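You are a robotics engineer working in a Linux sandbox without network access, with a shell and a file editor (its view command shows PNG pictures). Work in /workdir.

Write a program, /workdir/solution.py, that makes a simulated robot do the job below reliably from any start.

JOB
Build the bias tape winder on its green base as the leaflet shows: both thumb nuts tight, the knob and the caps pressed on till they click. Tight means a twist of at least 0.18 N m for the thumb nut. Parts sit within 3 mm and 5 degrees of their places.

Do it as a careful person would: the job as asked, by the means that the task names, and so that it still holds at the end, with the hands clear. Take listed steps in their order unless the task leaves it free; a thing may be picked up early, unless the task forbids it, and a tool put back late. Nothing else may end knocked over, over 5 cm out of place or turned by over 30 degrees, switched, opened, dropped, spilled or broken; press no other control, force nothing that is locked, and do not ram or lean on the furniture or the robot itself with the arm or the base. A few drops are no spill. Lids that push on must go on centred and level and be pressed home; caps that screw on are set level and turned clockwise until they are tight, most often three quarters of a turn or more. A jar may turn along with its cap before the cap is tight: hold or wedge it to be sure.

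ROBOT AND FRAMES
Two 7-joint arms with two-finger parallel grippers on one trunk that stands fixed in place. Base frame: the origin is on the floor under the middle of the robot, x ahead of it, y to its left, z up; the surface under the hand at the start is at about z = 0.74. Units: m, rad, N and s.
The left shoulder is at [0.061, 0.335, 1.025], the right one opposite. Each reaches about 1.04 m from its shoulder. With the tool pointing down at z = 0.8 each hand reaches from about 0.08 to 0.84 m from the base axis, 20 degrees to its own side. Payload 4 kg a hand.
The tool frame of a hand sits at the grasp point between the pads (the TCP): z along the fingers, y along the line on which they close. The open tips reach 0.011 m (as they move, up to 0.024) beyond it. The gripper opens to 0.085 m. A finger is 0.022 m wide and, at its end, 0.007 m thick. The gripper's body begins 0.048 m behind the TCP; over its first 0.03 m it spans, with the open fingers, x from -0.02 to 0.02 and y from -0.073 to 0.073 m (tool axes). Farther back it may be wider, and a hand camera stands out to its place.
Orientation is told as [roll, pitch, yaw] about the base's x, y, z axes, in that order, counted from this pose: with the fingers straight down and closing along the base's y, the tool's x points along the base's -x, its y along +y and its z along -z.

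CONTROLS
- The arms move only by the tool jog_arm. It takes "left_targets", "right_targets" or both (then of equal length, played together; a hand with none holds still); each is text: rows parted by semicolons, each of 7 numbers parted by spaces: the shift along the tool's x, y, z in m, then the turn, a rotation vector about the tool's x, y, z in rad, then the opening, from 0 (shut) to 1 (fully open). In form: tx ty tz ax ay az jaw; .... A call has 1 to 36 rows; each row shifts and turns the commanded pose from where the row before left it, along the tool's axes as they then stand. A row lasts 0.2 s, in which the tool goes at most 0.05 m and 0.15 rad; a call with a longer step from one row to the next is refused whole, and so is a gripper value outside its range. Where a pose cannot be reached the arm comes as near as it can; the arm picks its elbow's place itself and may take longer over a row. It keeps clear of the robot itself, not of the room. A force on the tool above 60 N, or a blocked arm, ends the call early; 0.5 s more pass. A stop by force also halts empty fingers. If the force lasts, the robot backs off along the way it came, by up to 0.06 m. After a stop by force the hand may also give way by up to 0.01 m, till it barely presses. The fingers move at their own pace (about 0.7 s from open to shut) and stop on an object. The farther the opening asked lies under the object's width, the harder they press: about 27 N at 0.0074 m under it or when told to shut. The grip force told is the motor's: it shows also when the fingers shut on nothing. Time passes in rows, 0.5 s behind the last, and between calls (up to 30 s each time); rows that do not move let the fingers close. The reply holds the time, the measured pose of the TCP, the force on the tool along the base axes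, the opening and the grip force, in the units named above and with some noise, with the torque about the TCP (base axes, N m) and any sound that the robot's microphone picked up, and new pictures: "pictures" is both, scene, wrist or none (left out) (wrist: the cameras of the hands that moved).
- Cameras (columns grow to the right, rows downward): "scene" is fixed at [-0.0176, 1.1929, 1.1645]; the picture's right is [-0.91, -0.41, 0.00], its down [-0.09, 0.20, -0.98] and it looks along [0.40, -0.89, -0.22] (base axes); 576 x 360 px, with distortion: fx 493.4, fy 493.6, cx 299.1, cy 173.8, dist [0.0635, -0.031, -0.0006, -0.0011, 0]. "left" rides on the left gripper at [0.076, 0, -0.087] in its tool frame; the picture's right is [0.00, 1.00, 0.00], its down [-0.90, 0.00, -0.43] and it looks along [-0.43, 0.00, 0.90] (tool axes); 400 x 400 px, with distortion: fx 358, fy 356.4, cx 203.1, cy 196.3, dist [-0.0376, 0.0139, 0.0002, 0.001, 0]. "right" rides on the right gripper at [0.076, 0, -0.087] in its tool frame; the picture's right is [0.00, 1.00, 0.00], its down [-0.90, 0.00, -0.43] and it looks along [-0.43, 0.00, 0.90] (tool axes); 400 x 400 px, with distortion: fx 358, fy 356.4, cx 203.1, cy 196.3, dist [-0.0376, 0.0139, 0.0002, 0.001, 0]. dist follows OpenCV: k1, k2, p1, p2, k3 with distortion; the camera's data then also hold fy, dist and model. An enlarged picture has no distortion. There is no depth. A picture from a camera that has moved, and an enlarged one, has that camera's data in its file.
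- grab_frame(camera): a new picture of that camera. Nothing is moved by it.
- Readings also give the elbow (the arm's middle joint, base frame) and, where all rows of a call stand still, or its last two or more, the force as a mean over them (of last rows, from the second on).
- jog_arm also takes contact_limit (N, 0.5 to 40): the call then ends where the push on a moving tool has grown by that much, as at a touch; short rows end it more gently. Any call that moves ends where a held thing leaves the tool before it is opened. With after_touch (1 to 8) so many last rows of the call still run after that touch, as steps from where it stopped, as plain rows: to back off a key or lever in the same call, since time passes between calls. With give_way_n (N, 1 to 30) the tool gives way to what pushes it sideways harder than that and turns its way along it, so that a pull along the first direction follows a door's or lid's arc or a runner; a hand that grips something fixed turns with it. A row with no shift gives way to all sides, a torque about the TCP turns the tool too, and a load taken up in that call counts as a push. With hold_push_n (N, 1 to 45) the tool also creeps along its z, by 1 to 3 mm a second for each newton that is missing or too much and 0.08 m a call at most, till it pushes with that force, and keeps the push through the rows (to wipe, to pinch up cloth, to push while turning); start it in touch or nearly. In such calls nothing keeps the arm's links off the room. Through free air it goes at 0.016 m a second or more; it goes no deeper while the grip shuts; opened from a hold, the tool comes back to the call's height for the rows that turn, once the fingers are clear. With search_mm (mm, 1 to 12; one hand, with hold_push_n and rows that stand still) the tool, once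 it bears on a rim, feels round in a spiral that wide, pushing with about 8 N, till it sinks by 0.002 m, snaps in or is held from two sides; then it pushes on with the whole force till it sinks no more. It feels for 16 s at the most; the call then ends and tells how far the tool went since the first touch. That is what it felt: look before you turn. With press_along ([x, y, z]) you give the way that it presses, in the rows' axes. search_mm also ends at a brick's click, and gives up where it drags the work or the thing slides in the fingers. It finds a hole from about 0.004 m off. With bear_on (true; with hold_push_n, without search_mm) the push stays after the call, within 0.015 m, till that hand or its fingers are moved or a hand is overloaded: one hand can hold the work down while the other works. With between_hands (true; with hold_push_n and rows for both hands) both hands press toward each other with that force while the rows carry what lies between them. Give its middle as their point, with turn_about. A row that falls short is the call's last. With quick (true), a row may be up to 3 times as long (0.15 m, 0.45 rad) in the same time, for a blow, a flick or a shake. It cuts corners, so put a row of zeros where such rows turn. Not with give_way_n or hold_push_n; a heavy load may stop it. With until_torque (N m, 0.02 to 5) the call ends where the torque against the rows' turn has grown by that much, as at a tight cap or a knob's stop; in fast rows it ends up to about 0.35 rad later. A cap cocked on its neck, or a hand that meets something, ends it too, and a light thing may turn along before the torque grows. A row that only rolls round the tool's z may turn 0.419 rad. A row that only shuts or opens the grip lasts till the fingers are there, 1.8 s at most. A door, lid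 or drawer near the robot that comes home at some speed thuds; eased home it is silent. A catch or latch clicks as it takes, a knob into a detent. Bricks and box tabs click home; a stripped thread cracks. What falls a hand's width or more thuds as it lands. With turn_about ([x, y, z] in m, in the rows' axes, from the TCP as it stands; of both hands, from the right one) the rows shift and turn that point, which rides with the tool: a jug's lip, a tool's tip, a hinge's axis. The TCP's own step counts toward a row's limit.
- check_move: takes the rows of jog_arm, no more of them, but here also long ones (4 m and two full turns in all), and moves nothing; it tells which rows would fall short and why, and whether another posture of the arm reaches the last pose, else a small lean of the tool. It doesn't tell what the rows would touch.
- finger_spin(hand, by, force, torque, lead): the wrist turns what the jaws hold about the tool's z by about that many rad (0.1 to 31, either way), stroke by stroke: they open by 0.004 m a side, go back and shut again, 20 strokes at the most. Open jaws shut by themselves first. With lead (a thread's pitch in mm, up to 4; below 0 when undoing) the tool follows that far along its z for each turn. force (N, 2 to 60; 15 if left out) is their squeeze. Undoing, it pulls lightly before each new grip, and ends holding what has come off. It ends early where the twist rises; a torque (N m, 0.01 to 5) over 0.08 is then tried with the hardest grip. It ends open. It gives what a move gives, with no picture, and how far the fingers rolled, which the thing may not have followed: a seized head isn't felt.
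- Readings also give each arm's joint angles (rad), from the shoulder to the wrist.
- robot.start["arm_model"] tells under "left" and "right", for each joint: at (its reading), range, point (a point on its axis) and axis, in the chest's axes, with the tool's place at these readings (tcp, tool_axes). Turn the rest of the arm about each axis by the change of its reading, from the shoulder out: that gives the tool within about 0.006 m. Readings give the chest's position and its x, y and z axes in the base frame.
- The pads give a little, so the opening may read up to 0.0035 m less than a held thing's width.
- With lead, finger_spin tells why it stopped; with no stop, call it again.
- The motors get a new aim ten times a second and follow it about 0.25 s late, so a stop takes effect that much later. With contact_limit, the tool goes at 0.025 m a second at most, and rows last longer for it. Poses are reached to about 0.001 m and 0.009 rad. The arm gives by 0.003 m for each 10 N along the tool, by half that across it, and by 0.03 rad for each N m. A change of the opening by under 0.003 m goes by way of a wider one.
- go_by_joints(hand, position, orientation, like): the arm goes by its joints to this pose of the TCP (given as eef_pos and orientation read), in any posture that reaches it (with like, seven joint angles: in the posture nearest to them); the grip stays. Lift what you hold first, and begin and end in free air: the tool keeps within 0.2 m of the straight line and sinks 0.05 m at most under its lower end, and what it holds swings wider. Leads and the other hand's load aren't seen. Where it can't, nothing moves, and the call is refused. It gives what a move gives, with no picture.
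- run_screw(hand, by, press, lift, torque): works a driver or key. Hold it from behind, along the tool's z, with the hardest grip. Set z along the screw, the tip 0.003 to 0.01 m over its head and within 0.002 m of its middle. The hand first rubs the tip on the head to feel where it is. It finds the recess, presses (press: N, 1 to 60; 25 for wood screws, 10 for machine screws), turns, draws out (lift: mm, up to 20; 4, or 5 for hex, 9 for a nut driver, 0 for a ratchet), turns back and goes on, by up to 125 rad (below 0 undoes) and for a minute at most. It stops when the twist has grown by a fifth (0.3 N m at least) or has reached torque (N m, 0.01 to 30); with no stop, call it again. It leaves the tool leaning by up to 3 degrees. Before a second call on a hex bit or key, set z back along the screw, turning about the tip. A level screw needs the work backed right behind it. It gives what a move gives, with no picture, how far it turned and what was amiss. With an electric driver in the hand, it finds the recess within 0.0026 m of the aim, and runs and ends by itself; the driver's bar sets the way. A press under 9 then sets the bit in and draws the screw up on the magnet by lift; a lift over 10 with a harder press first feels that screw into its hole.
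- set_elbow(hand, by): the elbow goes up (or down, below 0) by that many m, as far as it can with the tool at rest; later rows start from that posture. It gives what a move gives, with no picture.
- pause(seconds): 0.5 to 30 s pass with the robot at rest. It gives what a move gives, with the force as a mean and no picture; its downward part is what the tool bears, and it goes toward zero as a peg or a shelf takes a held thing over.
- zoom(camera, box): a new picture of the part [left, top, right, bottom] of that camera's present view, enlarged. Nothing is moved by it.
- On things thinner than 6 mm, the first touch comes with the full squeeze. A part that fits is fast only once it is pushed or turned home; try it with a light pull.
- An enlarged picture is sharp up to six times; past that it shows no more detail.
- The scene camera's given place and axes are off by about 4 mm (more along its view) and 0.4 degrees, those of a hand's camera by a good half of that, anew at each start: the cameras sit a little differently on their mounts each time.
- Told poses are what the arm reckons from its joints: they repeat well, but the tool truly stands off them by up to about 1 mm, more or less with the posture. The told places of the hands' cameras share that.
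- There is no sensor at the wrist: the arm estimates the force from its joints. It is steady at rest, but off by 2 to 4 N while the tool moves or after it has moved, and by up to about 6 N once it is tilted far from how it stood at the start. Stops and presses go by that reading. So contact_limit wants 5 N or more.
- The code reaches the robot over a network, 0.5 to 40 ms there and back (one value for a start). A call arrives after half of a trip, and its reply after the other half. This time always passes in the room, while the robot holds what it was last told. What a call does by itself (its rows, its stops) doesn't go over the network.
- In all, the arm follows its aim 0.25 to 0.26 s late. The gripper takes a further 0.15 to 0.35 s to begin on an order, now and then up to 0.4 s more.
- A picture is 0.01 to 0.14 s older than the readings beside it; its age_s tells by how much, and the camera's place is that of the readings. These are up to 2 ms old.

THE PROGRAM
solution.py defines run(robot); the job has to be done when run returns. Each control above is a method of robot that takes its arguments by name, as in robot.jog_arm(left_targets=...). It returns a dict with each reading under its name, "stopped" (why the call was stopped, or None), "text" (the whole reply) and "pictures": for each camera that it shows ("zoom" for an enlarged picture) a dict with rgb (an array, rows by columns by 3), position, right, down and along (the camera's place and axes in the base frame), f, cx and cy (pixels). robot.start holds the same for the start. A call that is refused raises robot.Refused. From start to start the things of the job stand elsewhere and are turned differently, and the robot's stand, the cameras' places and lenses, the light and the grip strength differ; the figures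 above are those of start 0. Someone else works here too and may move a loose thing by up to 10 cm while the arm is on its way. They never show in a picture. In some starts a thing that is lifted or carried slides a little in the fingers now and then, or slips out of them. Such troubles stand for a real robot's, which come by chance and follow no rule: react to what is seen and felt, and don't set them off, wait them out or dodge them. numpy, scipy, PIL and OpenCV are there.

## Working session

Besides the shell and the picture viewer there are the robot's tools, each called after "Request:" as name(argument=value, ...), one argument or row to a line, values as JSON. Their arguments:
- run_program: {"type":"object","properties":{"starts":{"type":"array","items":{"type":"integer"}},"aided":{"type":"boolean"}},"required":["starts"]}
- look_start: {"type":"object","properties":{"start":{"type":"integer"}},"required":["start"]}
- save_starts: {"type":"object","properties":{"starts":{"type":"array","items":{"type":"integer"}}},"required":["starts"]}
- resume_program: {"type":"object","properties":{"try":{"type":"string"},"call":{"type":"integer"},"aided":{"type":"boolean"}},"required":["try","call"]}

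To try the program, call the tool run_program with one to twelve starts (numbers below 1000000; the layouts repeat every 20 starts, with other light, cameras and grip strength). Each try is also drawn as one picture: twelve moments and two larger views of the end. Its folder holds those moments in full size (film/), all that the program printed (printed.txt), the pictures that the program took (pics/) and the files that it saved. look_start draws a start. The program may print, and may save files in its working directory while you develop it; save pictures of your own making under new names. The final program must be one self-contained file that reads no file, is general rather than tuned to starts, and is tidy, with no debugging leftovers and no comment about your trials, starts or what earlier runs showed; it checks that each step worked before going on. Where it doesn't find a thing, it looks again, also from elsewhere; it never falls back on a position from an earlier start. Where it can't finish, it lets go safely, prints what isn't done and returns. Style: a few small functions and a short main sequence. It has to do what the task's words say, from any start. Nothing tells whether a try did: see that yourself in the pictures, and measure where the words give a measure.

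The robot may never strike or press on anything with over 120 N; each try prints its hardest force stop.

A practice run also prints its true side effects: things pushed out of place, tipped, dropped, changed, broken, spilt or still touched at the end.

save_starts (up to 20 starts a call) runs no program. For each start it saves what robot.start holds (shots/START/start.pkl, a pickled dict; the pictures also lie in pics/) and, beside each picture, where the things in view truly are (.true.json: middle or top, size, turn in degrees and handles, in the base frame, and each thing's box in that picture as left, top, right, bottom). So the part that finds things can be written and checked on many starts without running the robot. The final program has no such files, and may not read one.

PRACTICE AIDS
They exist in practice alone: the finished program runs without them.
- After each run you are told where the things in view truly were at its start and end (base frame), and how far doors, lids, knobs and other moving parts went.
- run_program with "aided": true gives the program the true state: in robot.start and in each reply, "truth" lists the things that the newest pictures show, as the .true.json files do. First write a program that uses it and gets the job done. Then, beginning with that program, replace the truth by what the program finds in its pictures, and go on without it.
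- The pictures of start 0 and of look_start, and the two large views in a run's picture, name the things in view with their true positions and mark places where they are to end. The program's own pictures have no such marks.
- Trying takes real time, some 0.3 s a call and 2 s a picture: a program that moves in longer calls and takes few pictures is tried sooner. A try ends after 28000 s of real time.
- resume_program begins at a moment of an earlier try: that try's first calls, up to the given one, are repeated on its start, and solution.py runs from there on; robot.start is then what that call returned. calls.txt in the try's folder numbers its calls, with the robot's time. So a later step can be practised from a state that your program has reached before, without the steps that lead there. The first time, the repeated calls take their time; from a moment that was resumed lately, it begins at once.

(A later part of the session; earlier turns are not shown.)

```bash
cd /workdir && wc -l src/*.py && cat exp.py | head -80 && cat build.sh
```

```text
   83 src/p0_head.py
  169 src/p1_shapes.py
  186 src/p2_vision.py
  108 src/p3_parts.py
  172 src/p4_find.py
  188 src/p5_arm.py
  182 src/p6_plan.py
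  444 src/p7_task.py
 1532 total
RESUME=('021_start22',600); UNTIL=16
_m=mount
def mount(b,seat): return _mount(b,ALLSEATS[16])
def grasp(plan):
    arm,part=plan.arm,plan.part; hand=part.place@plan.grip
    arm.move(raised(hand,LIFT-5*MM),hand,step=0.005,rest=1,contact_limit=TOUCH)
    def go(*gaps):
        t=arm.reply['clock']; arm.opening=plan.width+gaps[-1]*MM
        arm.note(arm.robot.jog_arm(**{arm.name+'_targets':'; '.join('0 0 0 0 0 0 %.6f'%((plan.width+g*MM)/FULL_GAP) for g in gaps)}))
        return '%.1f/%.1f/%.1f'%(arm.gap*1e3,arm.grip_force,arm.reply['clock']-t)
    for pre,gaps,n in ((11,(-1.5,),50),(11,(-1.5,-1.5),40),(11,(-2,-2),30),(11,(-1,-1),30),(7,(-1.5,),30),(7,(-1.5,-1.5),30),(18,(-1.5,-1.5),30)):
        out=[]
        for i in range(n):
            go(pre); go(pre); out.append(go(*gaps)[5:]+'>'+go(gaps[-1])[5:])
        log('SQ',pre,gaps,*out)
    raise SystemError('done')
def _print(*a,**k):
    if 'file' in k:
        import builtins; builtins.print(*a,**k)
cat src/p*.py hooks.py exp.py > solution.py && python -c "
import ast;ast.parse(open('/workdir/solution.py').read())"
```

```bash
cd /workdir && cat src/p7*.py
```

```text
# ---------------------------------------------------------------- looking round

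OVERVIEW = [(-0.07, 0.08), (-0.07, 0.33), (0.16, 0.33), (0.14, 0.08)]  # from the base, each arm to its own side


class Bench:
    """The arms and the things on the table, the base first."""

    def __init__(self, robot):
        self.arms = [Arm(robot, "left"), Arm(robot, "right")]
        self.things = []

    @property
    def kit(self):
        return self.things[0].place

    def loose(self, kind):
        return [thing for thing in self.things if thing.kind is kind and not thing.seat]

    def mounted(self, kind):
        return next(thing for thing in self.things if thing.kind is kind and thing.seat)

    def arm_near(self, y):
        return self.arms[int(y < 0)]

    def forget_misses(self):
        for arm in self.arms:
            arm.misses.clear()

    def screens(self, part):
        """The things that may stand in front of the part in a picture."""
        return [(thing.kind.shape, thing.place) for thing in self.things
                if thing is not part and thing.kind not in (LEAFLET, FURNITURE)
                and norm(thing.middle - part.middle) < thing.kind.shape.radius + part.kind.shape.radius + 0.03]

    def travel(self, arm, hand, gap=None):
        """Takes a hand to a pose, with the other one out of the way."""
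        for other in self.arms:
            if other is not arm and not other.parked:
                other.travel(other.park)
        arm.travel(hand, gap)


def overview(bench, arm, x, y):
    """A picture of the table round a point, from high up."""
    hands = {lean: pose(x, y, TABLE_Z, yaw=arm.side * np.pi / 2) @ pose(roll=lean) @ pose(z=0.25, pitch=0.25)
             for lean in np.arange(-0.5, 0.51, 0.05)}
    bench.travel(arm, arm.easiest(hands), FULL_GAP)
    return arm.look()


def close_view(bench, part, twist):
    """An enlarged picture of where the part is thought to be, with the wrist turned so far."""
    x, y, _ = part.middle
    arm = bench.arm_near(y)
    bearing = arm.polar(pose(x, y))[1]
    hands = {lean: aloft(pose(x, y, TABLE_Z, 0, lean, bearing + np.pi) @ pose(z=0.16, yaw=twist), TABLE_Z + 0.16)
             for lean in np.arange(-0.2, 0.61, 0.05)}
    bench.travel(arm, arm.easiest(hands), FULL_GAP)
    return arm.look(part.middle, part.kind.shape.radius + 0.03, bench.screens(part))


def find_base(bench):
    for arm in bench.arms:
        arm.unwind(arm.park)
    for x, y in product((0.48, 0.62, 0.36), (0.05, -0.2, 0.25)):
        view = overview(bench, bench.arm_near(y), x, y)
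        agreement, place = max(spot(view, BASE, tinted(view, BASE), BASE_Z), key=lambda pair: pair[0], default=(0, None))
        if agreement > 0.35:
            bench.things += [Thing(BASE, place), Thing(FURNITURE, place)]
            return
    raise Trouble("the base is not to be seen")


def survey(bench):
    """Looks over the table with both cameras, checks their mounts against the base and finds the parts."""
    x, y, z = bench.kit[:3, 3]
    views = []
    for arm in bench.arms:
        high, low = [overview(bench, arm, x + dx, y + dy * arm.side) for dx, dy in OVERVIEW], []
        for yaw in (0, np.pi):
            bench.travel(arm, pose(x, y, z + 0.16, yaw=yaw + 0.25 * arm.side))
            low.append(arm.look())
        arm.mount, arm.kit = fit_mount([high[0], high[-1], *low], BASE.shape, bench.kit)
        for view in high + low:
            view.camera = view.told @ arm.mount
        if min(view.agreement(BASE.shape, arm.kit) for view in low) < 0.3:
            raise Trouble(f"the pictures of the {arm.name} camera do not agree on the base")
        bench.things[0].place = arm.kit
        views += high
    identify(views, bench.kit, bench.things)
    for seat in SEATS:
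        if missing(seat.kind, bench.things):
            look_for(bench, seat.kind, bench.kit[:2, 3])


def examine(bench, part):
    """Looks from three sides for a part near where it is expected; adds it to the things if it is there."""
    views = [close_view(bench, part, twist) for twist in (-2, 0, 2)]
    found = Thing(part.kind, locate(views, part))
    agreements = [view.agreement(part.kind.shape, found.place) for view in views]
    there = np.mean(agreements) > 0.42 and min(agreements) > 0.2 and not clashes(found, bench.things)
    if there:
        bench.things.append(found)
    return there


def look_for(bench, kind, near):
    """Looks for a missing part, first round a point and then all over the table."""
    grid = [bench.kit[:2, 3] + step for step in product((-0.11, 0.04, 0.19), (-0.38, -0.22, -0.05, 0.05, 0.22, 0.38))]
    examined = []
    for x, y in [near, *sorted(grid, key=lambda point: norm(point - near))]:
        likely = [part for part in sightings(overview(bench, bench.arm_near(y), x, y), kind, bench.things)
                  if sum(norm(other.middle - part.middle) < 0.015 for other in examined) < 2][:3]
        if any(examine(bench, part) for part in likely):
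            return
        examined += likely
    raise Trouble(f"a {kind.name} is not to be found")


def find_again(bench, part):
    bench.things.remove(part)
    if not examine(bench, part):
        look_for(bench, part.kind, part.middle[:2])


def inspect(bench, arm, part, reach, heights=(0,), leeway=ON_LEVEL):
    """Brings the part's pose up to date from a close picture; tells whether the picture shows it."""
    kind = part.kind
    view = arm.look(part.middle + (0, 0, np.mean(heights)), kind.shape.radius + reach + np.ptp(heights) / 3,
                    bench.screens(part))
    guesses = [raised(spun, height) for height in heights
               for spun in (spins(kind, part.place) if kind.symmetry > 1 and len(heights) == 1 else [part.place])]
    place = in_phase(view, kind, fit([view], kind.shape, search(view, kind.shape, guesses, reach), leeway))
    shows = view.agreement(kind.shape, place) > 0.4
    if shows:
        part.place = place
    return shows


def reach_over(bench, part, height, gap):
    """Takes the handier arm's fingertips to a height over the top of a part, and returns that arm."""
    effort = effort_among(bench.things, part)
    (x, y, _), z = part.middle, apply(part.place, part.kind.shape.corners)[:, 2].max() + tip_depth(gap)
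    ways = [(arm, pose(x, y, z, yaw=yaw_of(arm.aim) + turn), abs(turn) / 20)
            for arm in bench.arms for turn in np.arange(-6, 6) * TURN / 12]
    arm, hand, _ = min(ways, key=lambda way: effort(way[0], way[1], gap) + way[2])
    if effort(arm, raised(hand, height), gap) > HOPELESS:
        raise Trouble(f"no hand can get at the {part.kind.name}")
    bench.travel(arm, raised(hand, height), gap)
    return arm


# ---------------------------------------------------------------- handling parts

TOUCH = 9          # N
LIFT = 0.05        # clears every loose part, wherever it has been put
CLEARANCE = 0.015
NUDGES = [(0, 0), (0, 0), (1.5, 0), (-1.5, 0), (0, 1.5), (0, -1.5), (3, 0), (-3, 0)]  # mm


def approach(bench, plan):
    """Takes the open hand over the part; tells whether the part lies as the plan has it."""
    part, expected = plan.part, plan.part.place
    try:
        bench.travel(plan.arm, raised(part.place @ plan.grip, LIFT), plan.width + FINGER_ROOM)
    except Trouble as trouble:
        print(f"{trouble}; trying another way")
        plan.arm.misses.append(part.place @ plan.grip)
        return False
    if not inspect(bench, plan.arm, part, 8 * MM):
        raise Lost(f"the {part.kind.name} is not where it was")
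    return apart(part.place, expected) < 5 * MM and norm(turn_of(inv(expected) @ part.place)) < 0.12


def grasp(plan):
    arm, part = plan.arm, plan.part
    hand = part.place @ plan.grip
    arm.move(raised(hand, LIFT - 5 * MM), hand, step=0.005, rest=1, contact_limit=TOUCH)
    if apart(arm.pose, hand) > 3 * MM:
        raise Lost(f"the fingers met something at the {part.kind.name}")
    arm.set_opening(plan.width - part.kind.squeeze * MM)
    if abs(arm.gap - plan.width) > 4 * MM or arm.grip_force < 1:
        raise Lost(f"the fingers missed the {part.kind.name}")
    arm.held = inv(arm.pose) @ part.place
    arm.held[1, 3] = inv(plan.grip)[1, 3]


def carry(bench, plan, place):
    """Takes the held part to a pose, rising as far as the things on the way demand."""
    arm, shape, hand = plan.arm, plan.part.kind.shape, place @ plan.grip
    cloud = np.concatenate([thing.cloud for thing in bench.things if thing is not plan.part])
    way = [raised(arm.aim, LIFT)]
    for stage in arm.arc(way[0], at_height(hand, way[0][2, 3]), 0.029, 0.13):
        stage = at_height(stage, way[-1][2, 3])
        while stage[2, 3] < 0.98 and min(room(shape.box, stage @ arm.held, cloud), room(hand_boxes(arm.gap), stage, cloud)) < CLEARANCE:
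            stage = raised(stage, 4 * MM)
        way += [at_height(way[-1], stage[2, 3]), stage] if stage[2, 3] > way[-1][2, 3] + MM else [stage]
    if max(map(arm.strain, way)) > 2 or not arm.move(*way, hand, step=0.03, rest=2):
        arm.travel(hand)


def check_hold(arm, kind):
    """Brings the pose of the part in the hand up to date from a picture."""
    place = arm.pose @ arm.held
    view = arm.look(apply(place, kind.shape.middle), kind.shape.radius + 8 * MM)
    place = search(view, kind.shape, [raised(place, slide) for slide in np.arange(-12, 8, 0.8) * MM], 0.8 * MM)
    place = fit([view], kind.shape, place, IN_HAND, FROM_AFAR, arm.pose)
    if view.agreement(kind.shape, place) < 0.3:
        raise Trouble(f"the {kind.name} does not sit in the fingers as it should")
    arm.held = inv(arm.pose) @ place


def hand_for(arm, kind, goal):
    """The pose of the hand that puts the held part at the goal."""
    if not kind.symmetry:
        goal = goal @ pose(yaw=yaw_of(inv(goal) @ arm.aim @ arm.held))
    return goal @ inv(arm.held)


def pass_gate(arm, kind, goal, gate, end):
    """Threads the held part over a pin that ends at the height gate over the goal, and on down to the height end."""
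    for x, y in NUDGES:
        check_hold(arm, kind)
        hand = hand_for(arm, kind, nudged(goal, apply(pose(yaw=yaw_of(arm.aim)), (x * MM, y * MM, 0))))
        arm.move(raised(hand, gate + 5 * MM), step=0.004, rest=2)
        arm.sink(hand[2, 3] + end, TOUCH)
        if arm.pose[2, 3] - hand[2, 3] < gate - 4 * MM:
            return
        arm.move(raised(arm.aim, 12 * MM), step=0.004, rest=2)
    raise Trouble(f"the {kind.name} does not go on")


def let_go(arm):
    arm.held = None
    arm.set_opening(arm.gap + FINGER_ROOM)
    arm.move(raised(arm.aim, 0.04), step=0.015, rest=2)


def insert(bench, plan, seat):
    """Puts the held part on its pin, and looks how far down it has gone."""
    arm, goal = plan.arm, plan.arm.kit @ plan.goal
    gates = (np.array(seat.gates) - seat.foot) * MM
    carry(bench, plan, raised(goal, gates[0] + CLEARANCE))
    for gate, end in zip(gates, [*gates[1:] + CLEARANCE, plan.drop]):
        pass_gate(arm, seat.kind, goal, gate, end)
    let_go(arm)
    plan.part.place = goal
    if not inspect(bench, arm, plan.part, 1 * MM, np.arange(0, gates[-1], MM)[:30], ON_PIN) or not sits(plan.part, goal):
        raise Lost(f"the {seat.kind.name} does not show in its place")


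def set_down(bench, plan, place):
    """Puts the held part down on the table; it has to be looked at anew after that."""
    carry(bench, plan, raised(place, CLEARANCE))
    plan.arm.sink((place @ plan.grip)[2, 3], TOUCH)
    let_go(plan.arm)
    plan.part.place = place


def attempt(bench, plan, seat):
    """Takes a part to its seat, or to a free spot if the seat is None. Whatever happens, the bench knows where it ends."""
    arm, part = plan.arm, plan.part
    try:
        if not approach(bench, plan):
            return
        grasp(plan)
        bench.forget_misses()
        try:
            if seat:
                return insert(bench, plan, seat)
            set_down(bench, plan, raised(arm.kit @ plan.goal, plan.drop))
        except Trouble as trouble:
            print(f"{trouble}; putting it back")
            set_down(bench, plan, part.place)
    except Lost as loss:
        print(f"{loss}; looking for it")
        if arm.held is None:
            arm.misses.append(part.place @ plan.grip)
        else:
            part.place = fallen(part.kind, arm.pose @ arm.held, [thing for thing in bench.things if thing is not part])
        let_go(arm)
    find_again(bench, part)


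def drag_free(bench, part):
    """Drags a part that no grip can get at a little way toward a free spot, with the shut fingertips on its top."""
    goals = next(free_spots(bench.things, part, every_way()), None)
    if not goals:
        raise Trouble(f"there is no free spot for the {part.kind.name}")
    arm = reach_over(bench, part, 0.008, 0)
    way = unit(((bench.kit @ goals[0])[:3, 3] - part.middle) * (1, 1, 0)) @ arm.aim[:3, :3]
    arm.sink(TABLE_Z + tip_depth(0), TOUCH)
    arm.jog([np.r_[way * 3 * MM, 0, 0, 0] * TO_TOOL] * 10, hold_push_n=TOUCH, give_way_n=20)
    arm.lose_aim()
    let_go(arm)
    bench.forget_misses()
    find_again(bench, part)


def goal_of(bench, seat):
    """The seat's pose in the base's axes, in step with the part that drives it."""
    if not seat.driver:
        return pose(*np.r_[seat.at, seat.foot] * MM)
    driver = bench.mounted(seat.driver)
    inspect(bench, reach_over(bench, driver, 0.02, FULL_GAP), driver, 1.5 * MM)
    place = inv(bench.kit) @ driver.place
    x, y = np.array(seat.at) * MM if seat.at else apply(place, np.r_[CRANK_PIN, 0] * MM)[:2]
    ahead = wrapped(yaw_of(place) - driver.seat.yaw, TURN / driver.kind.symmetry)
    return pose(x, y, seat.foot * MM, yaw=seat.yaw + seat.ratio * ahead)


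def sits(part, goal):
    """Whether the part is on its pin and all the way down; a nut only as far as its thread lets it."""
    error = inv(goal) @ part.place
    return norm(error[:2, 3]) < 3 * MM and error[2, 3] < (10 if part.kind is NUT else 5) * MM and tilt_of(error) < 0.1


def mount(bench, seat):
    """Puts a part on the seat and returns it; begins anew where a step fails."""
    for _ in range(12):
        goal, parts = goal_of(bench, seat), bench.loose(seat.kind)
        plans = [plan_to_seat(bench.arms, bench.things, part, seat, goal) for part in parts]
        plan = min(plans, key=lambda plan: plan.cost - 300 * plan.part.place[2, 3]) if all(plans) else None
        part = parts[plans.index(plan)]
        stuck = sum(len(arm.misses) for arm in bench.arms) > 2
        if plan and not stuck:
            attempt(bench, plan, seat)
        elif not stuck and (detour := plan_detour(bench.arms, bench.things, part)):
            attempt(bench, detour, None)
        else:
            drag_free(bench, part)
        for part in bench.loose(seat.kind):
            if sits(part, bench.kit @ goal):
                part.seat = seat
                return part
    raise Trouble(f"the {seat.kind.name} could not be mounted")


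# ---------------------------------------------------------------- fastening

NUT_WIDTH = NUT.handles[0].width * MM
THREAD = 7.8 * MM            # how far a nut goes down its stud
LEAD = 1.25 * MM / TURN      # and how far with each rad
ROLL, STROKE = 0.4, 11       # rad in a row, rows in a stroke
FIRM = 21                    # N: such a grip slips on a nut only once it is tight, and spares the thread
TIGHT = 0.2                  # N m


def grip_firmly(arm):
    """Shuts the fingers on the nut till the grip is firm or as hard as it gets, and returns that opening."""
    for squeeze in (5 * MM, 8.5 * MM, 12 * MM, NUT_WIDTH):
        arm.set_opening(NUT_WIDTH - squeeze)
        if arm.grip_force > FIRM:
            break
    return arm.opening


def stroke(arm, firm, rows, lead):
    """Turns the nut clockwise, and the wrist back with open fingers; tells whether nothing stopped the hand."""
    for arm.opening, row in ((firm, (0, 0, lead * ROLL, 0, 0, ROLL)), (NUT_WIDTH + 8 * MM, (0, 0, 0, 0, 0, -ROLL))):
        if not arm.jog([STILL] + [row] * rows):
            return False
    return True


def feels_tight(arm):
    """Tries the nut with a hard grip; tells whether the twist rose far enough."""
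    text = arm.note(arm.robot.finger_spin(hand=arm.name, by=0.6, force=30, torque=TIGHT))["text"]
    arm.lose_aim()
    return "torque asked for" in text or any(float(twist) >= TIGHT for twist in re.findall(r"about ([\d.]+) N m", text))


def screw_down(arm, nut, seat):
    """Turns the nut down its stud; tells whether it feels tight. Feeling can ease it, so a short stroke comes last."""
    way = np.clip((nut.place - seat)[2, 3] + 1.5 * MM, MM, THREAD)
    hand = nudged(arm.aim, (seat - arm.aim)[:3, 3] + (0, 0, way + 5 * MM + tip_depth(NUT_WIDTH)))
    hand = arm.from_polar(*arm.polar(hand)[:5], STROKE * ROLL / 2)
    arm.move(raised(hand, 0.02), rest=2)
    arm.sink(hand[2, 3], TOUCH)
    firm = grip_firmly(arm)
    return (all(stroke(arm, firm, STROKE, LEAD) for _ in np.arange(0, way, STROKE * ROLL * LEAD))
            and any(feels_tight(arm) for _ in range(3)) and stroke(arm, firm, 5, 0))


def tighten(bench, nut):
    """Turns the nut till it feels tight and is seen to lie on the plate."""
    for _ in range(5):
        arm = reach_over(bench, nut, 0.015, NUT_WIDTH + FINGER_ROOM)
        seat = arm.kit @ goal_of(bench, nut.seat)
        tight = screw_down(arm, nut, seat)
        let_go(arm)
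        nut.place = seat
        if inspect(bench, arm, nut, 1 * MM, np.arange(10) * MM, ON_PIN) and tight and apart(nut.place, seat) < 4 * MM:
            return
    raise Trouble("a thumb nut does not get tight")


def press_home(bench, last):
    """Presses the knob and the caps with shut fingers, the one put on last first, till each has clicked in."""
    parts = [last] + [thing for thing in bench.things if thing.seat and thing.kind in (KNOB, CAP) and thing is not last]
    for force, part in product((20, 30, 40), parts):
        arm = reach_over(bench, part, 0.008, 0)
        above = arm.aim
        arm.move(raised(above, -0.007))
        arm.jog([STILL] * 6, hold_push_n=force)
        arm.lose_aim()
        arm.move(raised(above, 0.025), step=0.015, rest=2)
        if sum(hand.sounds.count("snap") - hand.sounds.count("pop") for hand in bench.arms) >= len(parts):
            return
    raise Trouble(f"the {last.kind.name} did not click in")


# ---------------------------------------------------------------- the job

def withdraw(bench):
    """Lets go of what the hands hold, as low as they can, and takes them out of the way."""
    for arm in bench.arms:
        try:
            if arm.held is not None:
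                arm.sink(TABLE_Z, TOUCH)
                let_go(arm)
            arm.travel(arm.park)
        except (Trouble, Lost, arm.robot.Refused) as trouble:
            print(trouble)


def run(robot):
    bench, done = Bench(robot), 0
    try:
        find_base(bench)
        survey(bench)
        for seat in SEATS:
            part = mount(bench, seat)
            if seat.kind is NUT:
                tighten(bench, part)
            if seat.kind in (KNOB, CAP):
                press_home(bench, part)
            done += 1
        print("the winder is built")
    except (Trouble, robot.Refused) as trouble:
        print(f"giving up: {trouble}")
        print("not done:", ", ".join(seat.kind.name for seat in SEATS[done:]))
    withdraw(bench)
```

```bash
cd /workdir && cat src/p5*.py
```

```text
# ---------------------------------------------------------------- arms
# A hand's pose has its z up along the fingers and its x away from the camera.

FULL_GAP = 0.085
TRAVEL_Z = 0.935
TO_TOOL = np.array([-1, 1, -1, -1, 1, -1])
UPPER_ARM, FOREARM, WRIST = 0.421, 0.314, (0, 0, 0.31)
EASY_JOINTS = np.array([(-2, 2), (0, 1.9), (-1, 1), (0.35, 2.42), (-1.9, 1.9), (0.15, 1.98), (-2.75, 2.75)])
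STILL = np.zeros(6)


def tip_depth(gap):
    """How far the fingertips reach beyond the TCP."""
    return 0.024 - 0.013 * (max(gap, 0) / FULL_GAP) ** 2.2


def finger_boxes(gap):
    """The limits in x, y and z (mm) of boxes round the fingers."""
    inner, tip = gap / 2 / MM, -tip_depth(gap) / MM
    return [((-width, width), np.sort(side * (inner + np.array(across))), tip + np.array(up)) for side in (-1, 1)
            for width, across, up in ((11.5, (0, 8), (-0.5, 38)), (12, (3, 16), (14, 40)), (19, (5, 32), (34, 75)))]


class Arm:
    """One arm, with the pose that it was last told to take (aim) and its last readings."""

    def __init__(self, robot, name):
        self.robot, self.name, self.side = robot, name, 1 if name == "left" else -1
        self.shoulder = np.array([0.061, 0.335 * self.side, 1.025])
        self.sounds = []
        self.note(robot.start)
        self.lose_aim()
        self.opening = min(self.gap, FULL_GAP)
        self.lens = lens = (robot.start["pictures"].get(name) or robot.grab_frame(camera=name)["pictures"][name])
        axes = Rotation.from_matrix(np.c_[lens["right"], lens["down"], lens["along"]])
        self.camera, self.mount = inv(self.pose) @ pose(*lens["position"], *axes.as_euler("xyz")), np.eye(4)
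        self.park = self.from_polar(0.42, 0.55 * self.side, 1.03, 0, 0, 0)
        self.kit = None    # the pose of the base as this arm measures it
        self.held = None   # the pose of a part in the hand
        self.misses = []   # the poses in which the hand has gone for a part and not got it

    @property
    def parked(self):
        return apart(self.pose, self.park) < 0.02

    def note(self, reply):
        self.reply = reply
        self.pose = pose(*reply[f"{self.name}_eef_pos"], *reply[f"{self.name}_orientation"])
        self.gap = reply[f"{self.name}_finger_gap"]
        self.grip_force = reply[f"{self.name}_finger_force"]
        self.joints = np.array(reply[f"{self.name}_joint angles"])
        self.sounds += re.findall(r"\w+", " ".join(re.findall("heard:(.*)", reply["text"])))
        return reply

    def lose_aim(self):
        self.aim, self.rests = self.pose, 0

    def track_aim(self):
        """At rest in free air the pose scatters round the aim, so its running mean tells the aim."""
        self.rests = min(self.rests + 1, 5) if apart(self.pose, self.aim) < 2.5 * MM else 1
        self.aim = nudged(self.aim, (self.pose - self.aim)[:3, 3] / self.rests,
                          turn_of(self.pose @ inv(self.aim)) / self.rests)

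    def posture(self, hand):
        """The joint angles for a pose of the hand, with the elbow on top."""
        x, y, z = apply(hand, WRIST) - self.shoulder
        bend = np.arccos(np.clip((x * x + y * y + z * z - UPPER_ARM ** 2 - FOREARM ** 2) / (2 * UPPER_ARM * FOREARM), -1, 1))
        lift = np.arctan2(np.hypot(x, y), z) - np.arctan2(FOREARM * np.sin(bend), UPPER_ARM + FOREARM * np.cos(bend))
        bearing = np.arctan2(y, x)
        wrist = inv(pose(pitch=lift + bend, yaw=bearing)) @ hand @ pose(roll=np.pi)
        return np.array([-self.side * bearing, lift, 0, bend, self.side * np.arctan2(wrist[1, 2], wrist[0, 2]),
                         tilt_of(wrist), self.side * np.arctan2(wrist[2, 1], -wrist[2, 0])])

    def strain(self, hand):
        """Near 0 for an easy pose, over 1 for one that is out of reach."""
        return np.sum(((self.posture(hand) - EASY_JOINTS.mean(1)) / np.ptp(EASY_JOINTS, axis=1) * 2) ** 8)

    def cramped(self, hand):
        """Whether the wrist would come too near the trunk or the other arm in its parking pose."""
        x, y, _ = apply(hand, WRIST)
        return x < 0.2 or 0.52 * x + 0.85 * self.side * y < -0.05

    def easiest(self, hands):
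        """Of poses listed by their lean, the one that is easy to reach with little lean."""
        return hands[min(hands, key=lambda lean: self.strain(aloft(hands[lean])) + 3 * abs(lean))]

    def polar(self, hand):
        """The wrist's radius and bearing from the shoulder; the hand's height, roll, pitch and turn from mid-range."""
        x, y, _ = apply(hand, WRIST) - self.shoulder
        roll, pitch, yaw = Rotation.from_matrix(hand[:3, :3]).as_euler("xyz")
        return np.array([np.hypot(x, y), np.arctan2(y, x), hand[2, 3], roll, pitch, wrapped(yaw - np.arctan2(y, x) - np.pi)])

    def from_polar(self, radius, bearing, z, roll, pitch, twist):
        hand = pose(roll=roll, pitch=pitch, yaw=twist + bearing + np.pi)
        x, y, _ = self.shoulder - apply(hand, WRIST)
        return nudged(hand, (x + radius * np.cos(bearing), y + radius * np.sin(bearing), z))

    def arc(self, source, target, step, turn=0.14):
        """The poses, a row apart, on an arc round the shoulder from the source to the target."""
        start, end = self.polar(source), self.polar(target)
        change = end - start
        angle = norm(change[3:5]) + abs(change[1] + change[5])
        length = norm([change[0], change[1] * max(start[0], end[0]), change[2]])
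        length += norm(WRIST) * (norm(change[3:5]) + abs(change[1] + change[5]) * max(norm(start[3:5]), norm(end[3:5])))
        return [self.from_polar(*p) for p in np.linspace(start, end, int(max(length / step, angle / turn)) + 2)[1:]]

    def rows(self, targets, step):
        way = [self.aim]
        for target in targets:
            way += self.arc(way[-1], target, step)
        moves = [inv(a) @ b for a, b in zip(way, way[1:])]
        return [np.r_[move[:3, 3], turn_of(move)] * TO_TOOL for move in moves]

    def jog(self, rows, **options):
        """Plays rows; tells whether they ran to their end."""
        for first in range(0, len(rows), 36):
            text = "; ".join(" ".join(f"{value:.6f}" for value in (*row, self.opening / FULL_GAP))
                             for row in rows[first:first + 36])
            reply = self.note(self.robot.jog_arm(**{f"{self.name}_targets": text}, **options))
            if reply["stopped"] or "out of reach" in reply["text"]:
                self.lose_aim()
                if self.held is not None and "left the tool" in reply["text"]:
                    raise Lost(f"a part has slipped out of the {self.name} hand")
                return False
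        return True

    def move(self, *targets, step=0.045, rest=0, **options):
        """Moves through the targets; tells whether nothing stopped the hand."""
        done = self.jog(self.rows(targets, step) + [STILL] * rest, **options)
        if done:
            self.aim = targets[-1]
            if rest > 1:
                self.track_aim()
        return done

    def sink(self, z, force):
        """Goes slowly down to the height z, for as long as the force gets the hand any farther."""
        before = np.inf
        while z + 1.5 * MM < self.pose[2, 3] < before - 1.5 * MM:
            before, start, rests = self.pose[2, 3], self.aim, self.rests
            if not self.move(at_height(start, z), step=0.002, contact_limit=force) and "row's line" in self.reply["text"]:
                self.aim, self.rests = at_height(start, self.pose[2, 3]), min(rests, 1)

    def unwind(self, hand):
        """Goes by the joints to a pose in free air, into the posture with the elbow on top."""
        try:
            self.note(self.robot.go_by_joints(hand=self.name, position=hand[:3, 3].tolist(), like=self.posture(hand).tolist(),
                                              orientation=Rotation.from_matrix(hand[:3, :3]).as_euler("xyz").tolist()))
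        except self.robot.Refused as refusal:
            raise Trouble(f"the {self.name} hand cannot get there: {refusal}") from None
        self.lose_aim()

    def travel(self, hand, gap=None):
        """Goes up to the travelling height, across, and down to the pose; the fingers go to gap on the way."""
        if self.aim[2, 3] < TRAVEL_Z - MM:
            self.expect(self.move(aloft(self.aim), step=0.035))
        self.opening = self.opening if gap is None else gap
        arrived = self.move(aloft(hand))
        self.expect(not self.reply["stopped"])
        if not arrived or np.abs(self.joints - self.posture(aloft(hand)))[:5].max() > 1.7:
            self.unwind(aloft(hand, TRAVEL_Z + 0.03))
        self.expect(self.move(hand, step=0.03, rest=2))

    def expect(self, arrived):
        if not arrived:
            raise Trouble(f"the {self.name} hand was stopped on its way")

    def set_opening(self, gap):
        self.opening = np.clip(gap, 0, FULL_GAP)
        self.jog([STILL] * 2)

    def look(self, point=None, radius=1.0, screens=()):
        """An enlarged picture of the ball round point, or the whole picture."""
        lens, corner, half = self.lens, (0, 0), 200
        if point is not None:
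            x, y, z = apply(inv(self.pose @ self.camera @ self.mount), point)
            half = int(np.clip(radius * lens["f"] / z, 50, 200))
            corner = np.clip(np.array([x, y]) / z * lens["f"] + (lens["cx"], lens["cy"]) - half, 0, 400 - 2 * half)
        left, top = map(int, corner)
        reply = self.robot.zoom(camera=self.name, box=[left, top, left + 2 * half, top + 2 * half])
        fingers = Shape(*[block(*box) for box in finger_boxes(self.gap)])
        return View(reply["pictures"]["zoom"], self.pose @ self.camera, self.mount, [(fingers, self.pose), *screens])


def aloft(hand, z=TRAVEL_Z):
    return at_height(hand, max(z, hand[2, 3]))
```

```bash
cd /workdir && cat src/p3*.py && cat hooks.py && cat t32.py && cat t31.py && cat ed.py
```

```text
# ---------------------------------------------------------------- the kit

def tint(bright=(-9, 9), red=(-9, 9), blue=(-9, 9)):
    """The lower and upper limits of a tint."""
    return tuple(np.array([bright, red, blue], float).T)


def grey(*bright):
    return tint(bright, (-0.28, -0.04), (0.08, 0.45))


@dataclass
class Handle:
    """Where the fingers can hold a part (mm)."""
    width: float
    tip: float             # height of the fingertips over the part's foot
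    waist: float = 0       # height at which they can hold it from the side, if they can
    x: float = 0
    ways: int = 24         # from how many sides
    cost: float = 0


@dataclass(eq=False)
class Kind:
    name: str
    tints: list = ()
    handles: list = ()
    topples: tuple = ()    # the tilts at which it can lie once it has fallen over (degrees)
    symmetry: int = 0      # how often in a turn it looks the same; 0 if it is round
    reversible: bool = False  # whether it is the same upside down
    teeth: int = 0
    squeeze: float = 10    # how far under its width the fingers are told to go (mm)

    def __post_init__(self):
        self.shape = SHAPES[self.name]


BASE = Kind("base", [tint(red=(-9, -0.28), blue=(0, 0.35))], symmetry=1)
FURNITURE = Kind("furniture")  # beyond the two ends of the table
LEAFLET = Kind("leaflet", [grey(0.1, 9)])
PLATE = Kind("bridge plate", [grey(-0.3, 9)], [Handle(38, 1.5, x=x, ways=2, cost=abs(x) / 20) for x in (0, -20, 20, -40)],
             symmetry=1, reversible=True)
UPPER_FLANGE = Kind("upper reel flange", [grey(0, 9)], [Handle(22, 5.5)])
LOWER_FLANGE = Kind("lower reel flange", [tint(red=(0.2, 9), blue=(-9, 0.08))], [Handle(32.8, 5.5)], symmetry=4)
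LARGE_GEAR = Kind("large gear", [grey(-0.3, 9)], [Handle(23.8, 16, 27)], symmetry=4, teeth=28)
IDLER = Kind("idler gear", [tint(red=(-9, -0.25), blue=(0.38, 9))], [Handle(23.8, 12.5)], symmetry=22, teeth=22)
SMALL_GEAR = Kind("small gear", [tint(red=(-0.2, 0.2), blue=(-9, -0.25))], [Handle(23.8, 22, 27)], (110,), symmetry=4, teeth=12)
CRANK = Kind("crank arm", [grey(-9, 0.1)], [Handle(34, 2, ways=2), Handle(8, 16, 29, CRANK_PIN[0], cost=2)], (90, -90), symmetry=1)
NUT = Kind("thumb nut", [tint(red=(-9, 0.18), blue=(-9, -0.18)), tint((0.33, 9))], [Handle(27.6, 3, 9.5)], (90, 180))
CORE = Kind("reel core", [tint((-9, dark), (-0.08, 0.12), (-0.15, 0.12)) for dark in (-0.2, -0.4, -0.6)],
            [Handle(40.6, 6, 12.5)], (90,), reversible=True, squeeze=2)
KNOB = Kind("knob", [tint(red=(0.08, 0.3), blue=(-0.25, 0.12))], [Handle(22.4, 8, 19)], (87, 180))
PILLAR = Kind("bridge pillar", [tint((-9, -0.45), (-0.28, -0.02), (0.06, 0.45))], [Handle(18, 6, 16.5)], (90,), reversible=True)
ROLLER = Kind("guide roller", [tint(red=(-0.1, 9), blue=(0.42, 9))], [Handle(18, 2, 16)], (90,), reversible=True)
CAP = Kind("cap", [tint(red=(0.25, 9), blue=(0.12, 9))], [Handle(21.8, 3, 7)], (90, 180))
COLLAR = Kind("thrust collar", [grey(-0.8, 9)], [Handle(20, 2, 5)], (90,), reversible=True)

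# The surest to tell come first: what has been found is blotted out before the next kind is looked for.
BIG_KINDS = PLATE, UPPER_FLANGE, LOWER_FLANGE, LARGE_GEAR
SMALL_KINDS = IDLER, CRANK, NUT, SMALL_GEAR, CORE, KNOB, PILLAR, ROLLER, CAP, COLLAR


@dataclass(eq=False)
class Seat:
    """A part's place on the base (mm)."""
    kind: Kind
    at: tuple              # None for the pin of the crank
    foot: float
    gates: tuple           # the tops of the pins that the part goes over
    yaw: float = 0
    driver: Kind = None    # the part that it has to be in step with,
    ratio: float = 1       # and how far it turns with that


SEATS = [
    *[Seat(COLLAR, at, 0, (top,)) for at, top in zip(SHAFTS, SHAFT_TOPS)],
    Seat(LARGE_GEAR, SHAFTS[0], 10, SHAFT_TOPS[:1]),
    Seat(IDLER, SHAFTS[1], 10, SHAFT_TOPS[1:2], TURN / 44, LARGE_GEAR, -28 / 22),
    Seat(SMALL_GEAR, SHAFTS[2], 10, SHAFT_TOPS[2:], 0, IDLER, -22 / 12),
    *[Seat(PILLAR, at, 0, (STUD_TOP,)) for at in STUDS],
    Seat(PLATE, (0, 0), 33, (SHAFT_TOPS[2], STUD_TOP)),
    *[Seat(NUT, at, 41, (STUD_TOP,)) for at in STUDS],
    Seat(ROLLER, POST, 41, (POST_TOP,)),
    Seat(CRANK, SHAFTS[0], 43, SHAFT_TOPS[:1], driver=LARGE_GEAR),
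    Seat(LOWER_FLANGE, SHAFTS[2], 43, SHAFT_TOPS[2:], driver=SMALL_GEAR),
    Seat(KNOB, None, 56.5, (76,), driver=CRANK),
    Seat(CORE, SHAFTS[2], 46.5, SHAFT_TOPS[2:]),
    Seat(UPPER_FLANGE, SHAFTS[2], 71.5, SHAFT_TOPS[2:]),
    Seat(CAP, SHAFTS[0], 57, SHAFT_TOPS[:1]),
    Seat(CAP, SHAFTS[2], 89, SHAFT_TOPS[2:]),
]


@dataclass(eq=False)
class Thing:
    kind: Kind
    place: np.ndarray
    seat: Seat = None      # where it has been mounted

    @property
    def middle(self):
        return apply(self.place, self.kind.shape.middle)

    @property
    def cloud(self):
        return apply(self.place, self.kind.shape.cloud)



# ---- development hooks
import pickle, time, traceback, os
np.set_printoptions(precision=2,suppress=True,linewidth=170)
LOG=[]; TAG=['']; TR=open('trace.txt','w'); CALLS=[0]; CLOCK=[0]; TRUTH=[None]; T0=time.time()
def six(T): return np.r_[T[:3,3]*1e3,Rotation.from_matrix(T[:3,:3]).as_euler('xyz',degrees=True)].round(1)
def log(*a): print('%4d %6.1f'%(CALLS[0],CLOCK[0]),*[('%.2f'%x if isinstance(x,(float,np.floating)) else x) for x in a],file=TR,flush=True)
class Spy:
    def __init__(s,r): s.r=r; s.start=r.start; s.Refused=r.Refused
    def __getattr__(s,n):
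        f=getattr(s.r,n)
        def g(**k):
            CALLS[0]+=1
            try: o=f(**k)
            except s.Refused as e: log('  REFUSED',n,e); raise
            CLOCK[0]=o.get('clock',CLOCK[0])
            if 'truth' in o: TRUTH[0]=o['truth']
            ex=[l for l in o['text'].split('\n') if not l.startswith(('left_','right_','clock','chest','left joints','right joints','stops so','truth'))]
            if n not in('zoom','grab_frame','check_move') and (ex or o['stopped'] or (n=='go_by_joints' and CALLS[0]>3)):
                h=k.get('hand') or ('left' if 'left_targets' in k else 'right')
                log('  >',n,{a:b for a,b in k.items() if not a.endswith('targets') and a not in('like','position','orientation')},'z %.1f'%(o[h+'_eef_pos'][2]*1e3),'F',o[h+'_force'],'T',o[h+'_torque'],'gap',o[h+'_finger_gap']*1e3,o[h+'_finger_force'],' | '.join(ex).replace('the force on the tool changed by as much as was asked','CONTACT').replace("; the commanded pose now lies on the row's line, as far along as the tool got",'')[:400])
            return o
        return g
_print=print
def print(*a,**k):
    if 'file' not in k: log('!!',*a)
    _print(*a,**k)
_look=Arm.look
def look_(self,*a,**k):
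    v=_look(self,*a,**k)
    LOG.append(dict(tag=TAG[0]+'/'+traceback.extract_stack()[-2].name,arm=self.name,pose=self.pose,gap=self.gap,mount=self.mount,told=v.told,f=v.f,c=v.centre,rgb=v.rgb,clock=CLOCK[0],call=CALLS[0],kit=self.kit,held=self.held,truth=TRUTH[0],fits=[],things=[(t.kind.name,t.place) for t in BENCH[0].things]))
    v.index=len(LOG)-1
    return v
Arm.look=look_
def truth_near(l,n,c):
    T=[t for t in (l['truth'] or []) if (n in t['name'])]
    return min(T,key=lambda t:norm(c-t['centre'])) if T else None
_fit=fit
def fit(views,shape,guess,*a,**k):
    P=_fit(views,shape,guess,*a,**k); v=views[0]
    if traceback.extract_stack()[-2].name not in('spot','locate'):
        n=[n for n,s in SHAPES.items() if s is shape][0]; ag=v.agreement(shape,P); l=LOG[v.index]; l['fits'].append((n,guess,P))
        c=apply(P,shape.middle); t=truth_near(l,n,c)
        if l['held'] is not None: guess=l['pose']@l['held']
        log('  fit',v.index,l['tag'].split('/')[1],l['arm'][0],'agr %.2f'%ag,'d',np.r_[(P-guess)[:3,3]@l['pose'][:3,:3]*1e3,np.degrees(turn_of(P@inv(guess))@l['pose'][:3,:3])].round(1),*(('err',((c-t['centre'])@l['pose'][:3,:3]*1e3).round(1),'tilt',t['tilt']) if t else ()))
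    return P
_locate=locate
def locate(views,part):
    P=_locate(views,part); sh=part.kind.shape; c=apply(P,sh.middle); t=truth_near(LOG[-1],part.kind.name,c)
    for v in views: LOG[v.index]['fits'].append((part.kind.name,part.place,P))
    log('  locate',views[0].index,part.kind.name,'from',(part.middle*1e3).round(),'at',(c*1e3).round(),'tilt %.0f'%np.degrees(tilt_of(P)),'agr',np.array([v.agreement(sh,P) for v in views]),*(('err',((c-t['centre'])*1e3).round(1),'tilt',t['tilt']) if t else ()))
    return P
KINDS={k.name:k for k in (BASE,LEAFLET,FURNITURE)+BIG_KINDS+SMALL_KINDS}; ALLSEATS=list(SEATS); BENCH=[None]
def save_state(b,i):
    st=dict(i=i,calls=CALLS[0],things=[(t.kind.name,t.place,ALLSEATS.index(t.seat) if t.seat else None) for t in b.things],arms=[{k:v for k,v in vars(a).items() if k not in('robot','reply','lens')}|dict(lens={k:v for k,v in a.lens.items() if k!='rgb'}) for a in b.arms])
    STATES[CALLS[0]]=pickle.dumps(st)
STATES={}; RESUME=None; UNTIL=99
_Bench=Bench
def Bench(robot):
    if not RESUME: BENCH[0]=_Bench(robot); return BENCH[0]
    st=pickle.loads(pickle.load(open(f'/workdir/runs/{RESUME[0]}/states.pkl','rb'))[RESUME[1]]); b=_Bench.__new__(_Bench); b.arms=[]
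    for d in st['arms']:
        a=Arm.__new__(Arm); a.misses=[]; vars(a).update(d); a.robot=robot; b.arms.append(a)
    b.things=[Thing(KINDS[n],P,None if s is None else ALLSEATS[s]) for n,P,s in st['things']]; CALLS[0]=st['calls']; BENCH[0]=b
    return b
_goal_of=goal_of
def goal_of(b,seat):
    if traceback.extract_stack()[-2].name=='mount': save_state(b,ALLSEATS.index(seat)); log('  state')
    return _goal_of(b,seat)
_mount=mount
def mount(b,seat):
    i=ALLSEATS.index(seat)
    if i>=UNTIL: raise Trouble('until')
    TAG[0]=f'{i} {seat.kind.name}'; log('=====',i,seat.kind.name,'real %.0f'%(time.time()-T0))
    p=_mount(b,seat); log('mounted',seat.kind.name,six(inv(b.kit)@p.place)); return p
_sink=Arm.sink
def sink_(s,z,f): _sink(s,z,f); log('  sunk short',(s.pose[2,3]-z)*1e3,'F',s.reply[s.name+'_force'],'gap',s.gap*1e3,s.reply[s.name+'_finger_force'])
Arm.sink=sink_
_attempt=attempt
def attempt(b,p,seat):
    log('  plan' if seat else '  DETOUR',p.arm.name,p.cost,'leans',np.array([tilt_of(p.part.place@p.grip),tilt_of(p.goal@p.grip)]),'drop %.0f'%(p.drop*1e3),'at',six(p.part.place),'to',six(p.goal)); _attempt(b,p,seat)
_identify=identify
def identify(v,k,t): _identify(v,k,t); log('found',len(t)-3,[six(a.kit)[[0,1,5]] for a in BENCH[0].arms])
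_run=run; AFTER=lambda b:None
def run(robot):
    robot=Spy(robot)
    try:
        if RESUME:
            b=Bench(robot)
            for seat in ALLSEATS[sum(bool(t.seat) for t in b.things):UNTIL]:
                part=mount(b,seat)
                if seat.kind is NUT: tighten(b,part)
                if seat.kind in (KNOB,CAP): press_home(b,part)
        else: _run(robot)
        AFTER(BENCH[0])
    except Exception: log(traceback.format_exc()); _print(traceback.format_exc()[-500:])
    finally: pickle.dump(LOG,open('log.pkl','wb')); pickle.dump(STATES,open('states.pkl','wb'))
_drag=drag_free
def drag_free(b,p): log('  DRAG',p.kind.name,six(inv(b.kit)@p.place)); _drag(b,p)
import sys,re,numpy as np
from collections import Counter
for l in open(f'runs/{sys.argv[1]}/trace.txt'):
    if ' SQ ' in l:
        a=np.array(re.findall(r'([\d.]+)/([\d.]+)>([\d.]+)/([\d.]+)',l),float); m=np.median(a,0)
        print(l[l.index('SQ'):l.index(')')+1],len(a),'median',m,'odd:',[tuple(r.tolist()) for r in a if abs(r-m)[[1,3]].max()>0.35 or abs(r-m)[[0,2]].max()>1.2])
from t25 import *
def build(a,b,c):
    ang=np.arange(48)*TURN/48; 
    def ring(r): return ROUND*(1+(a+b*np.cos(2*ang)+c*np.sin(2*ang))/r)[:,None]
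    return Shape(Loft(ring(20.3),[(20.3,0.4),(20.3,24.6),(19.9,25)]),Loft(ring(16.9),[(16.9,0),(16.9,24.35),(17.55,25)],hole=True))
for run in sys.argv[1:]:
    L=pickle.load(open(f'runs/{run}/log.pkl','rb'))
    for i,l in enumerate(L):
        if l['tag'] in('15 reel core/check_hold',) and l['fits']:
            P=l['fits'][-1][2]; P=P@pose(yaw=yaw_of(inv(P)@l['pose']))
            t=[t for t in l['truth'] if 'core' in t['name']]
            print(run,i,'gap %.1f'%(l['gap']*1e3),{k:v for k,v in t[0].items() if k not in('name','box','centre','yaw','tilt')} if t else '',end=' ')
            shapefit(build,dict(a=0,b=0,c=0),[([mkview(l)],P,IN_HAND)],spans=(1,0.7,0.5,0.3,0.2))
def sub(f,a,b):
    f='/workdir/src/'+[n for n in __import__('os').listdir('/workdir/src') if n.startswith('p%s'%f)][0] if isinstance(f,int) else f
    s=open(f).read(); assert s.count(a)==1,(f,a,s.count(a)); open(f,'w').write(s.replace(a,b))
def between(f,a,b,new):
    g='/workdir/src/'+[n for n in __import__('os').listdir('/workdir/src') if n.startswith('p%s'%f)][0] if isinstance(f,int) else f
    s=open(g).read(); i=s.index(a); j=s.index(b,i) if b else len(s); open(g,'w').write(s[:i]+new+s[j:])
```

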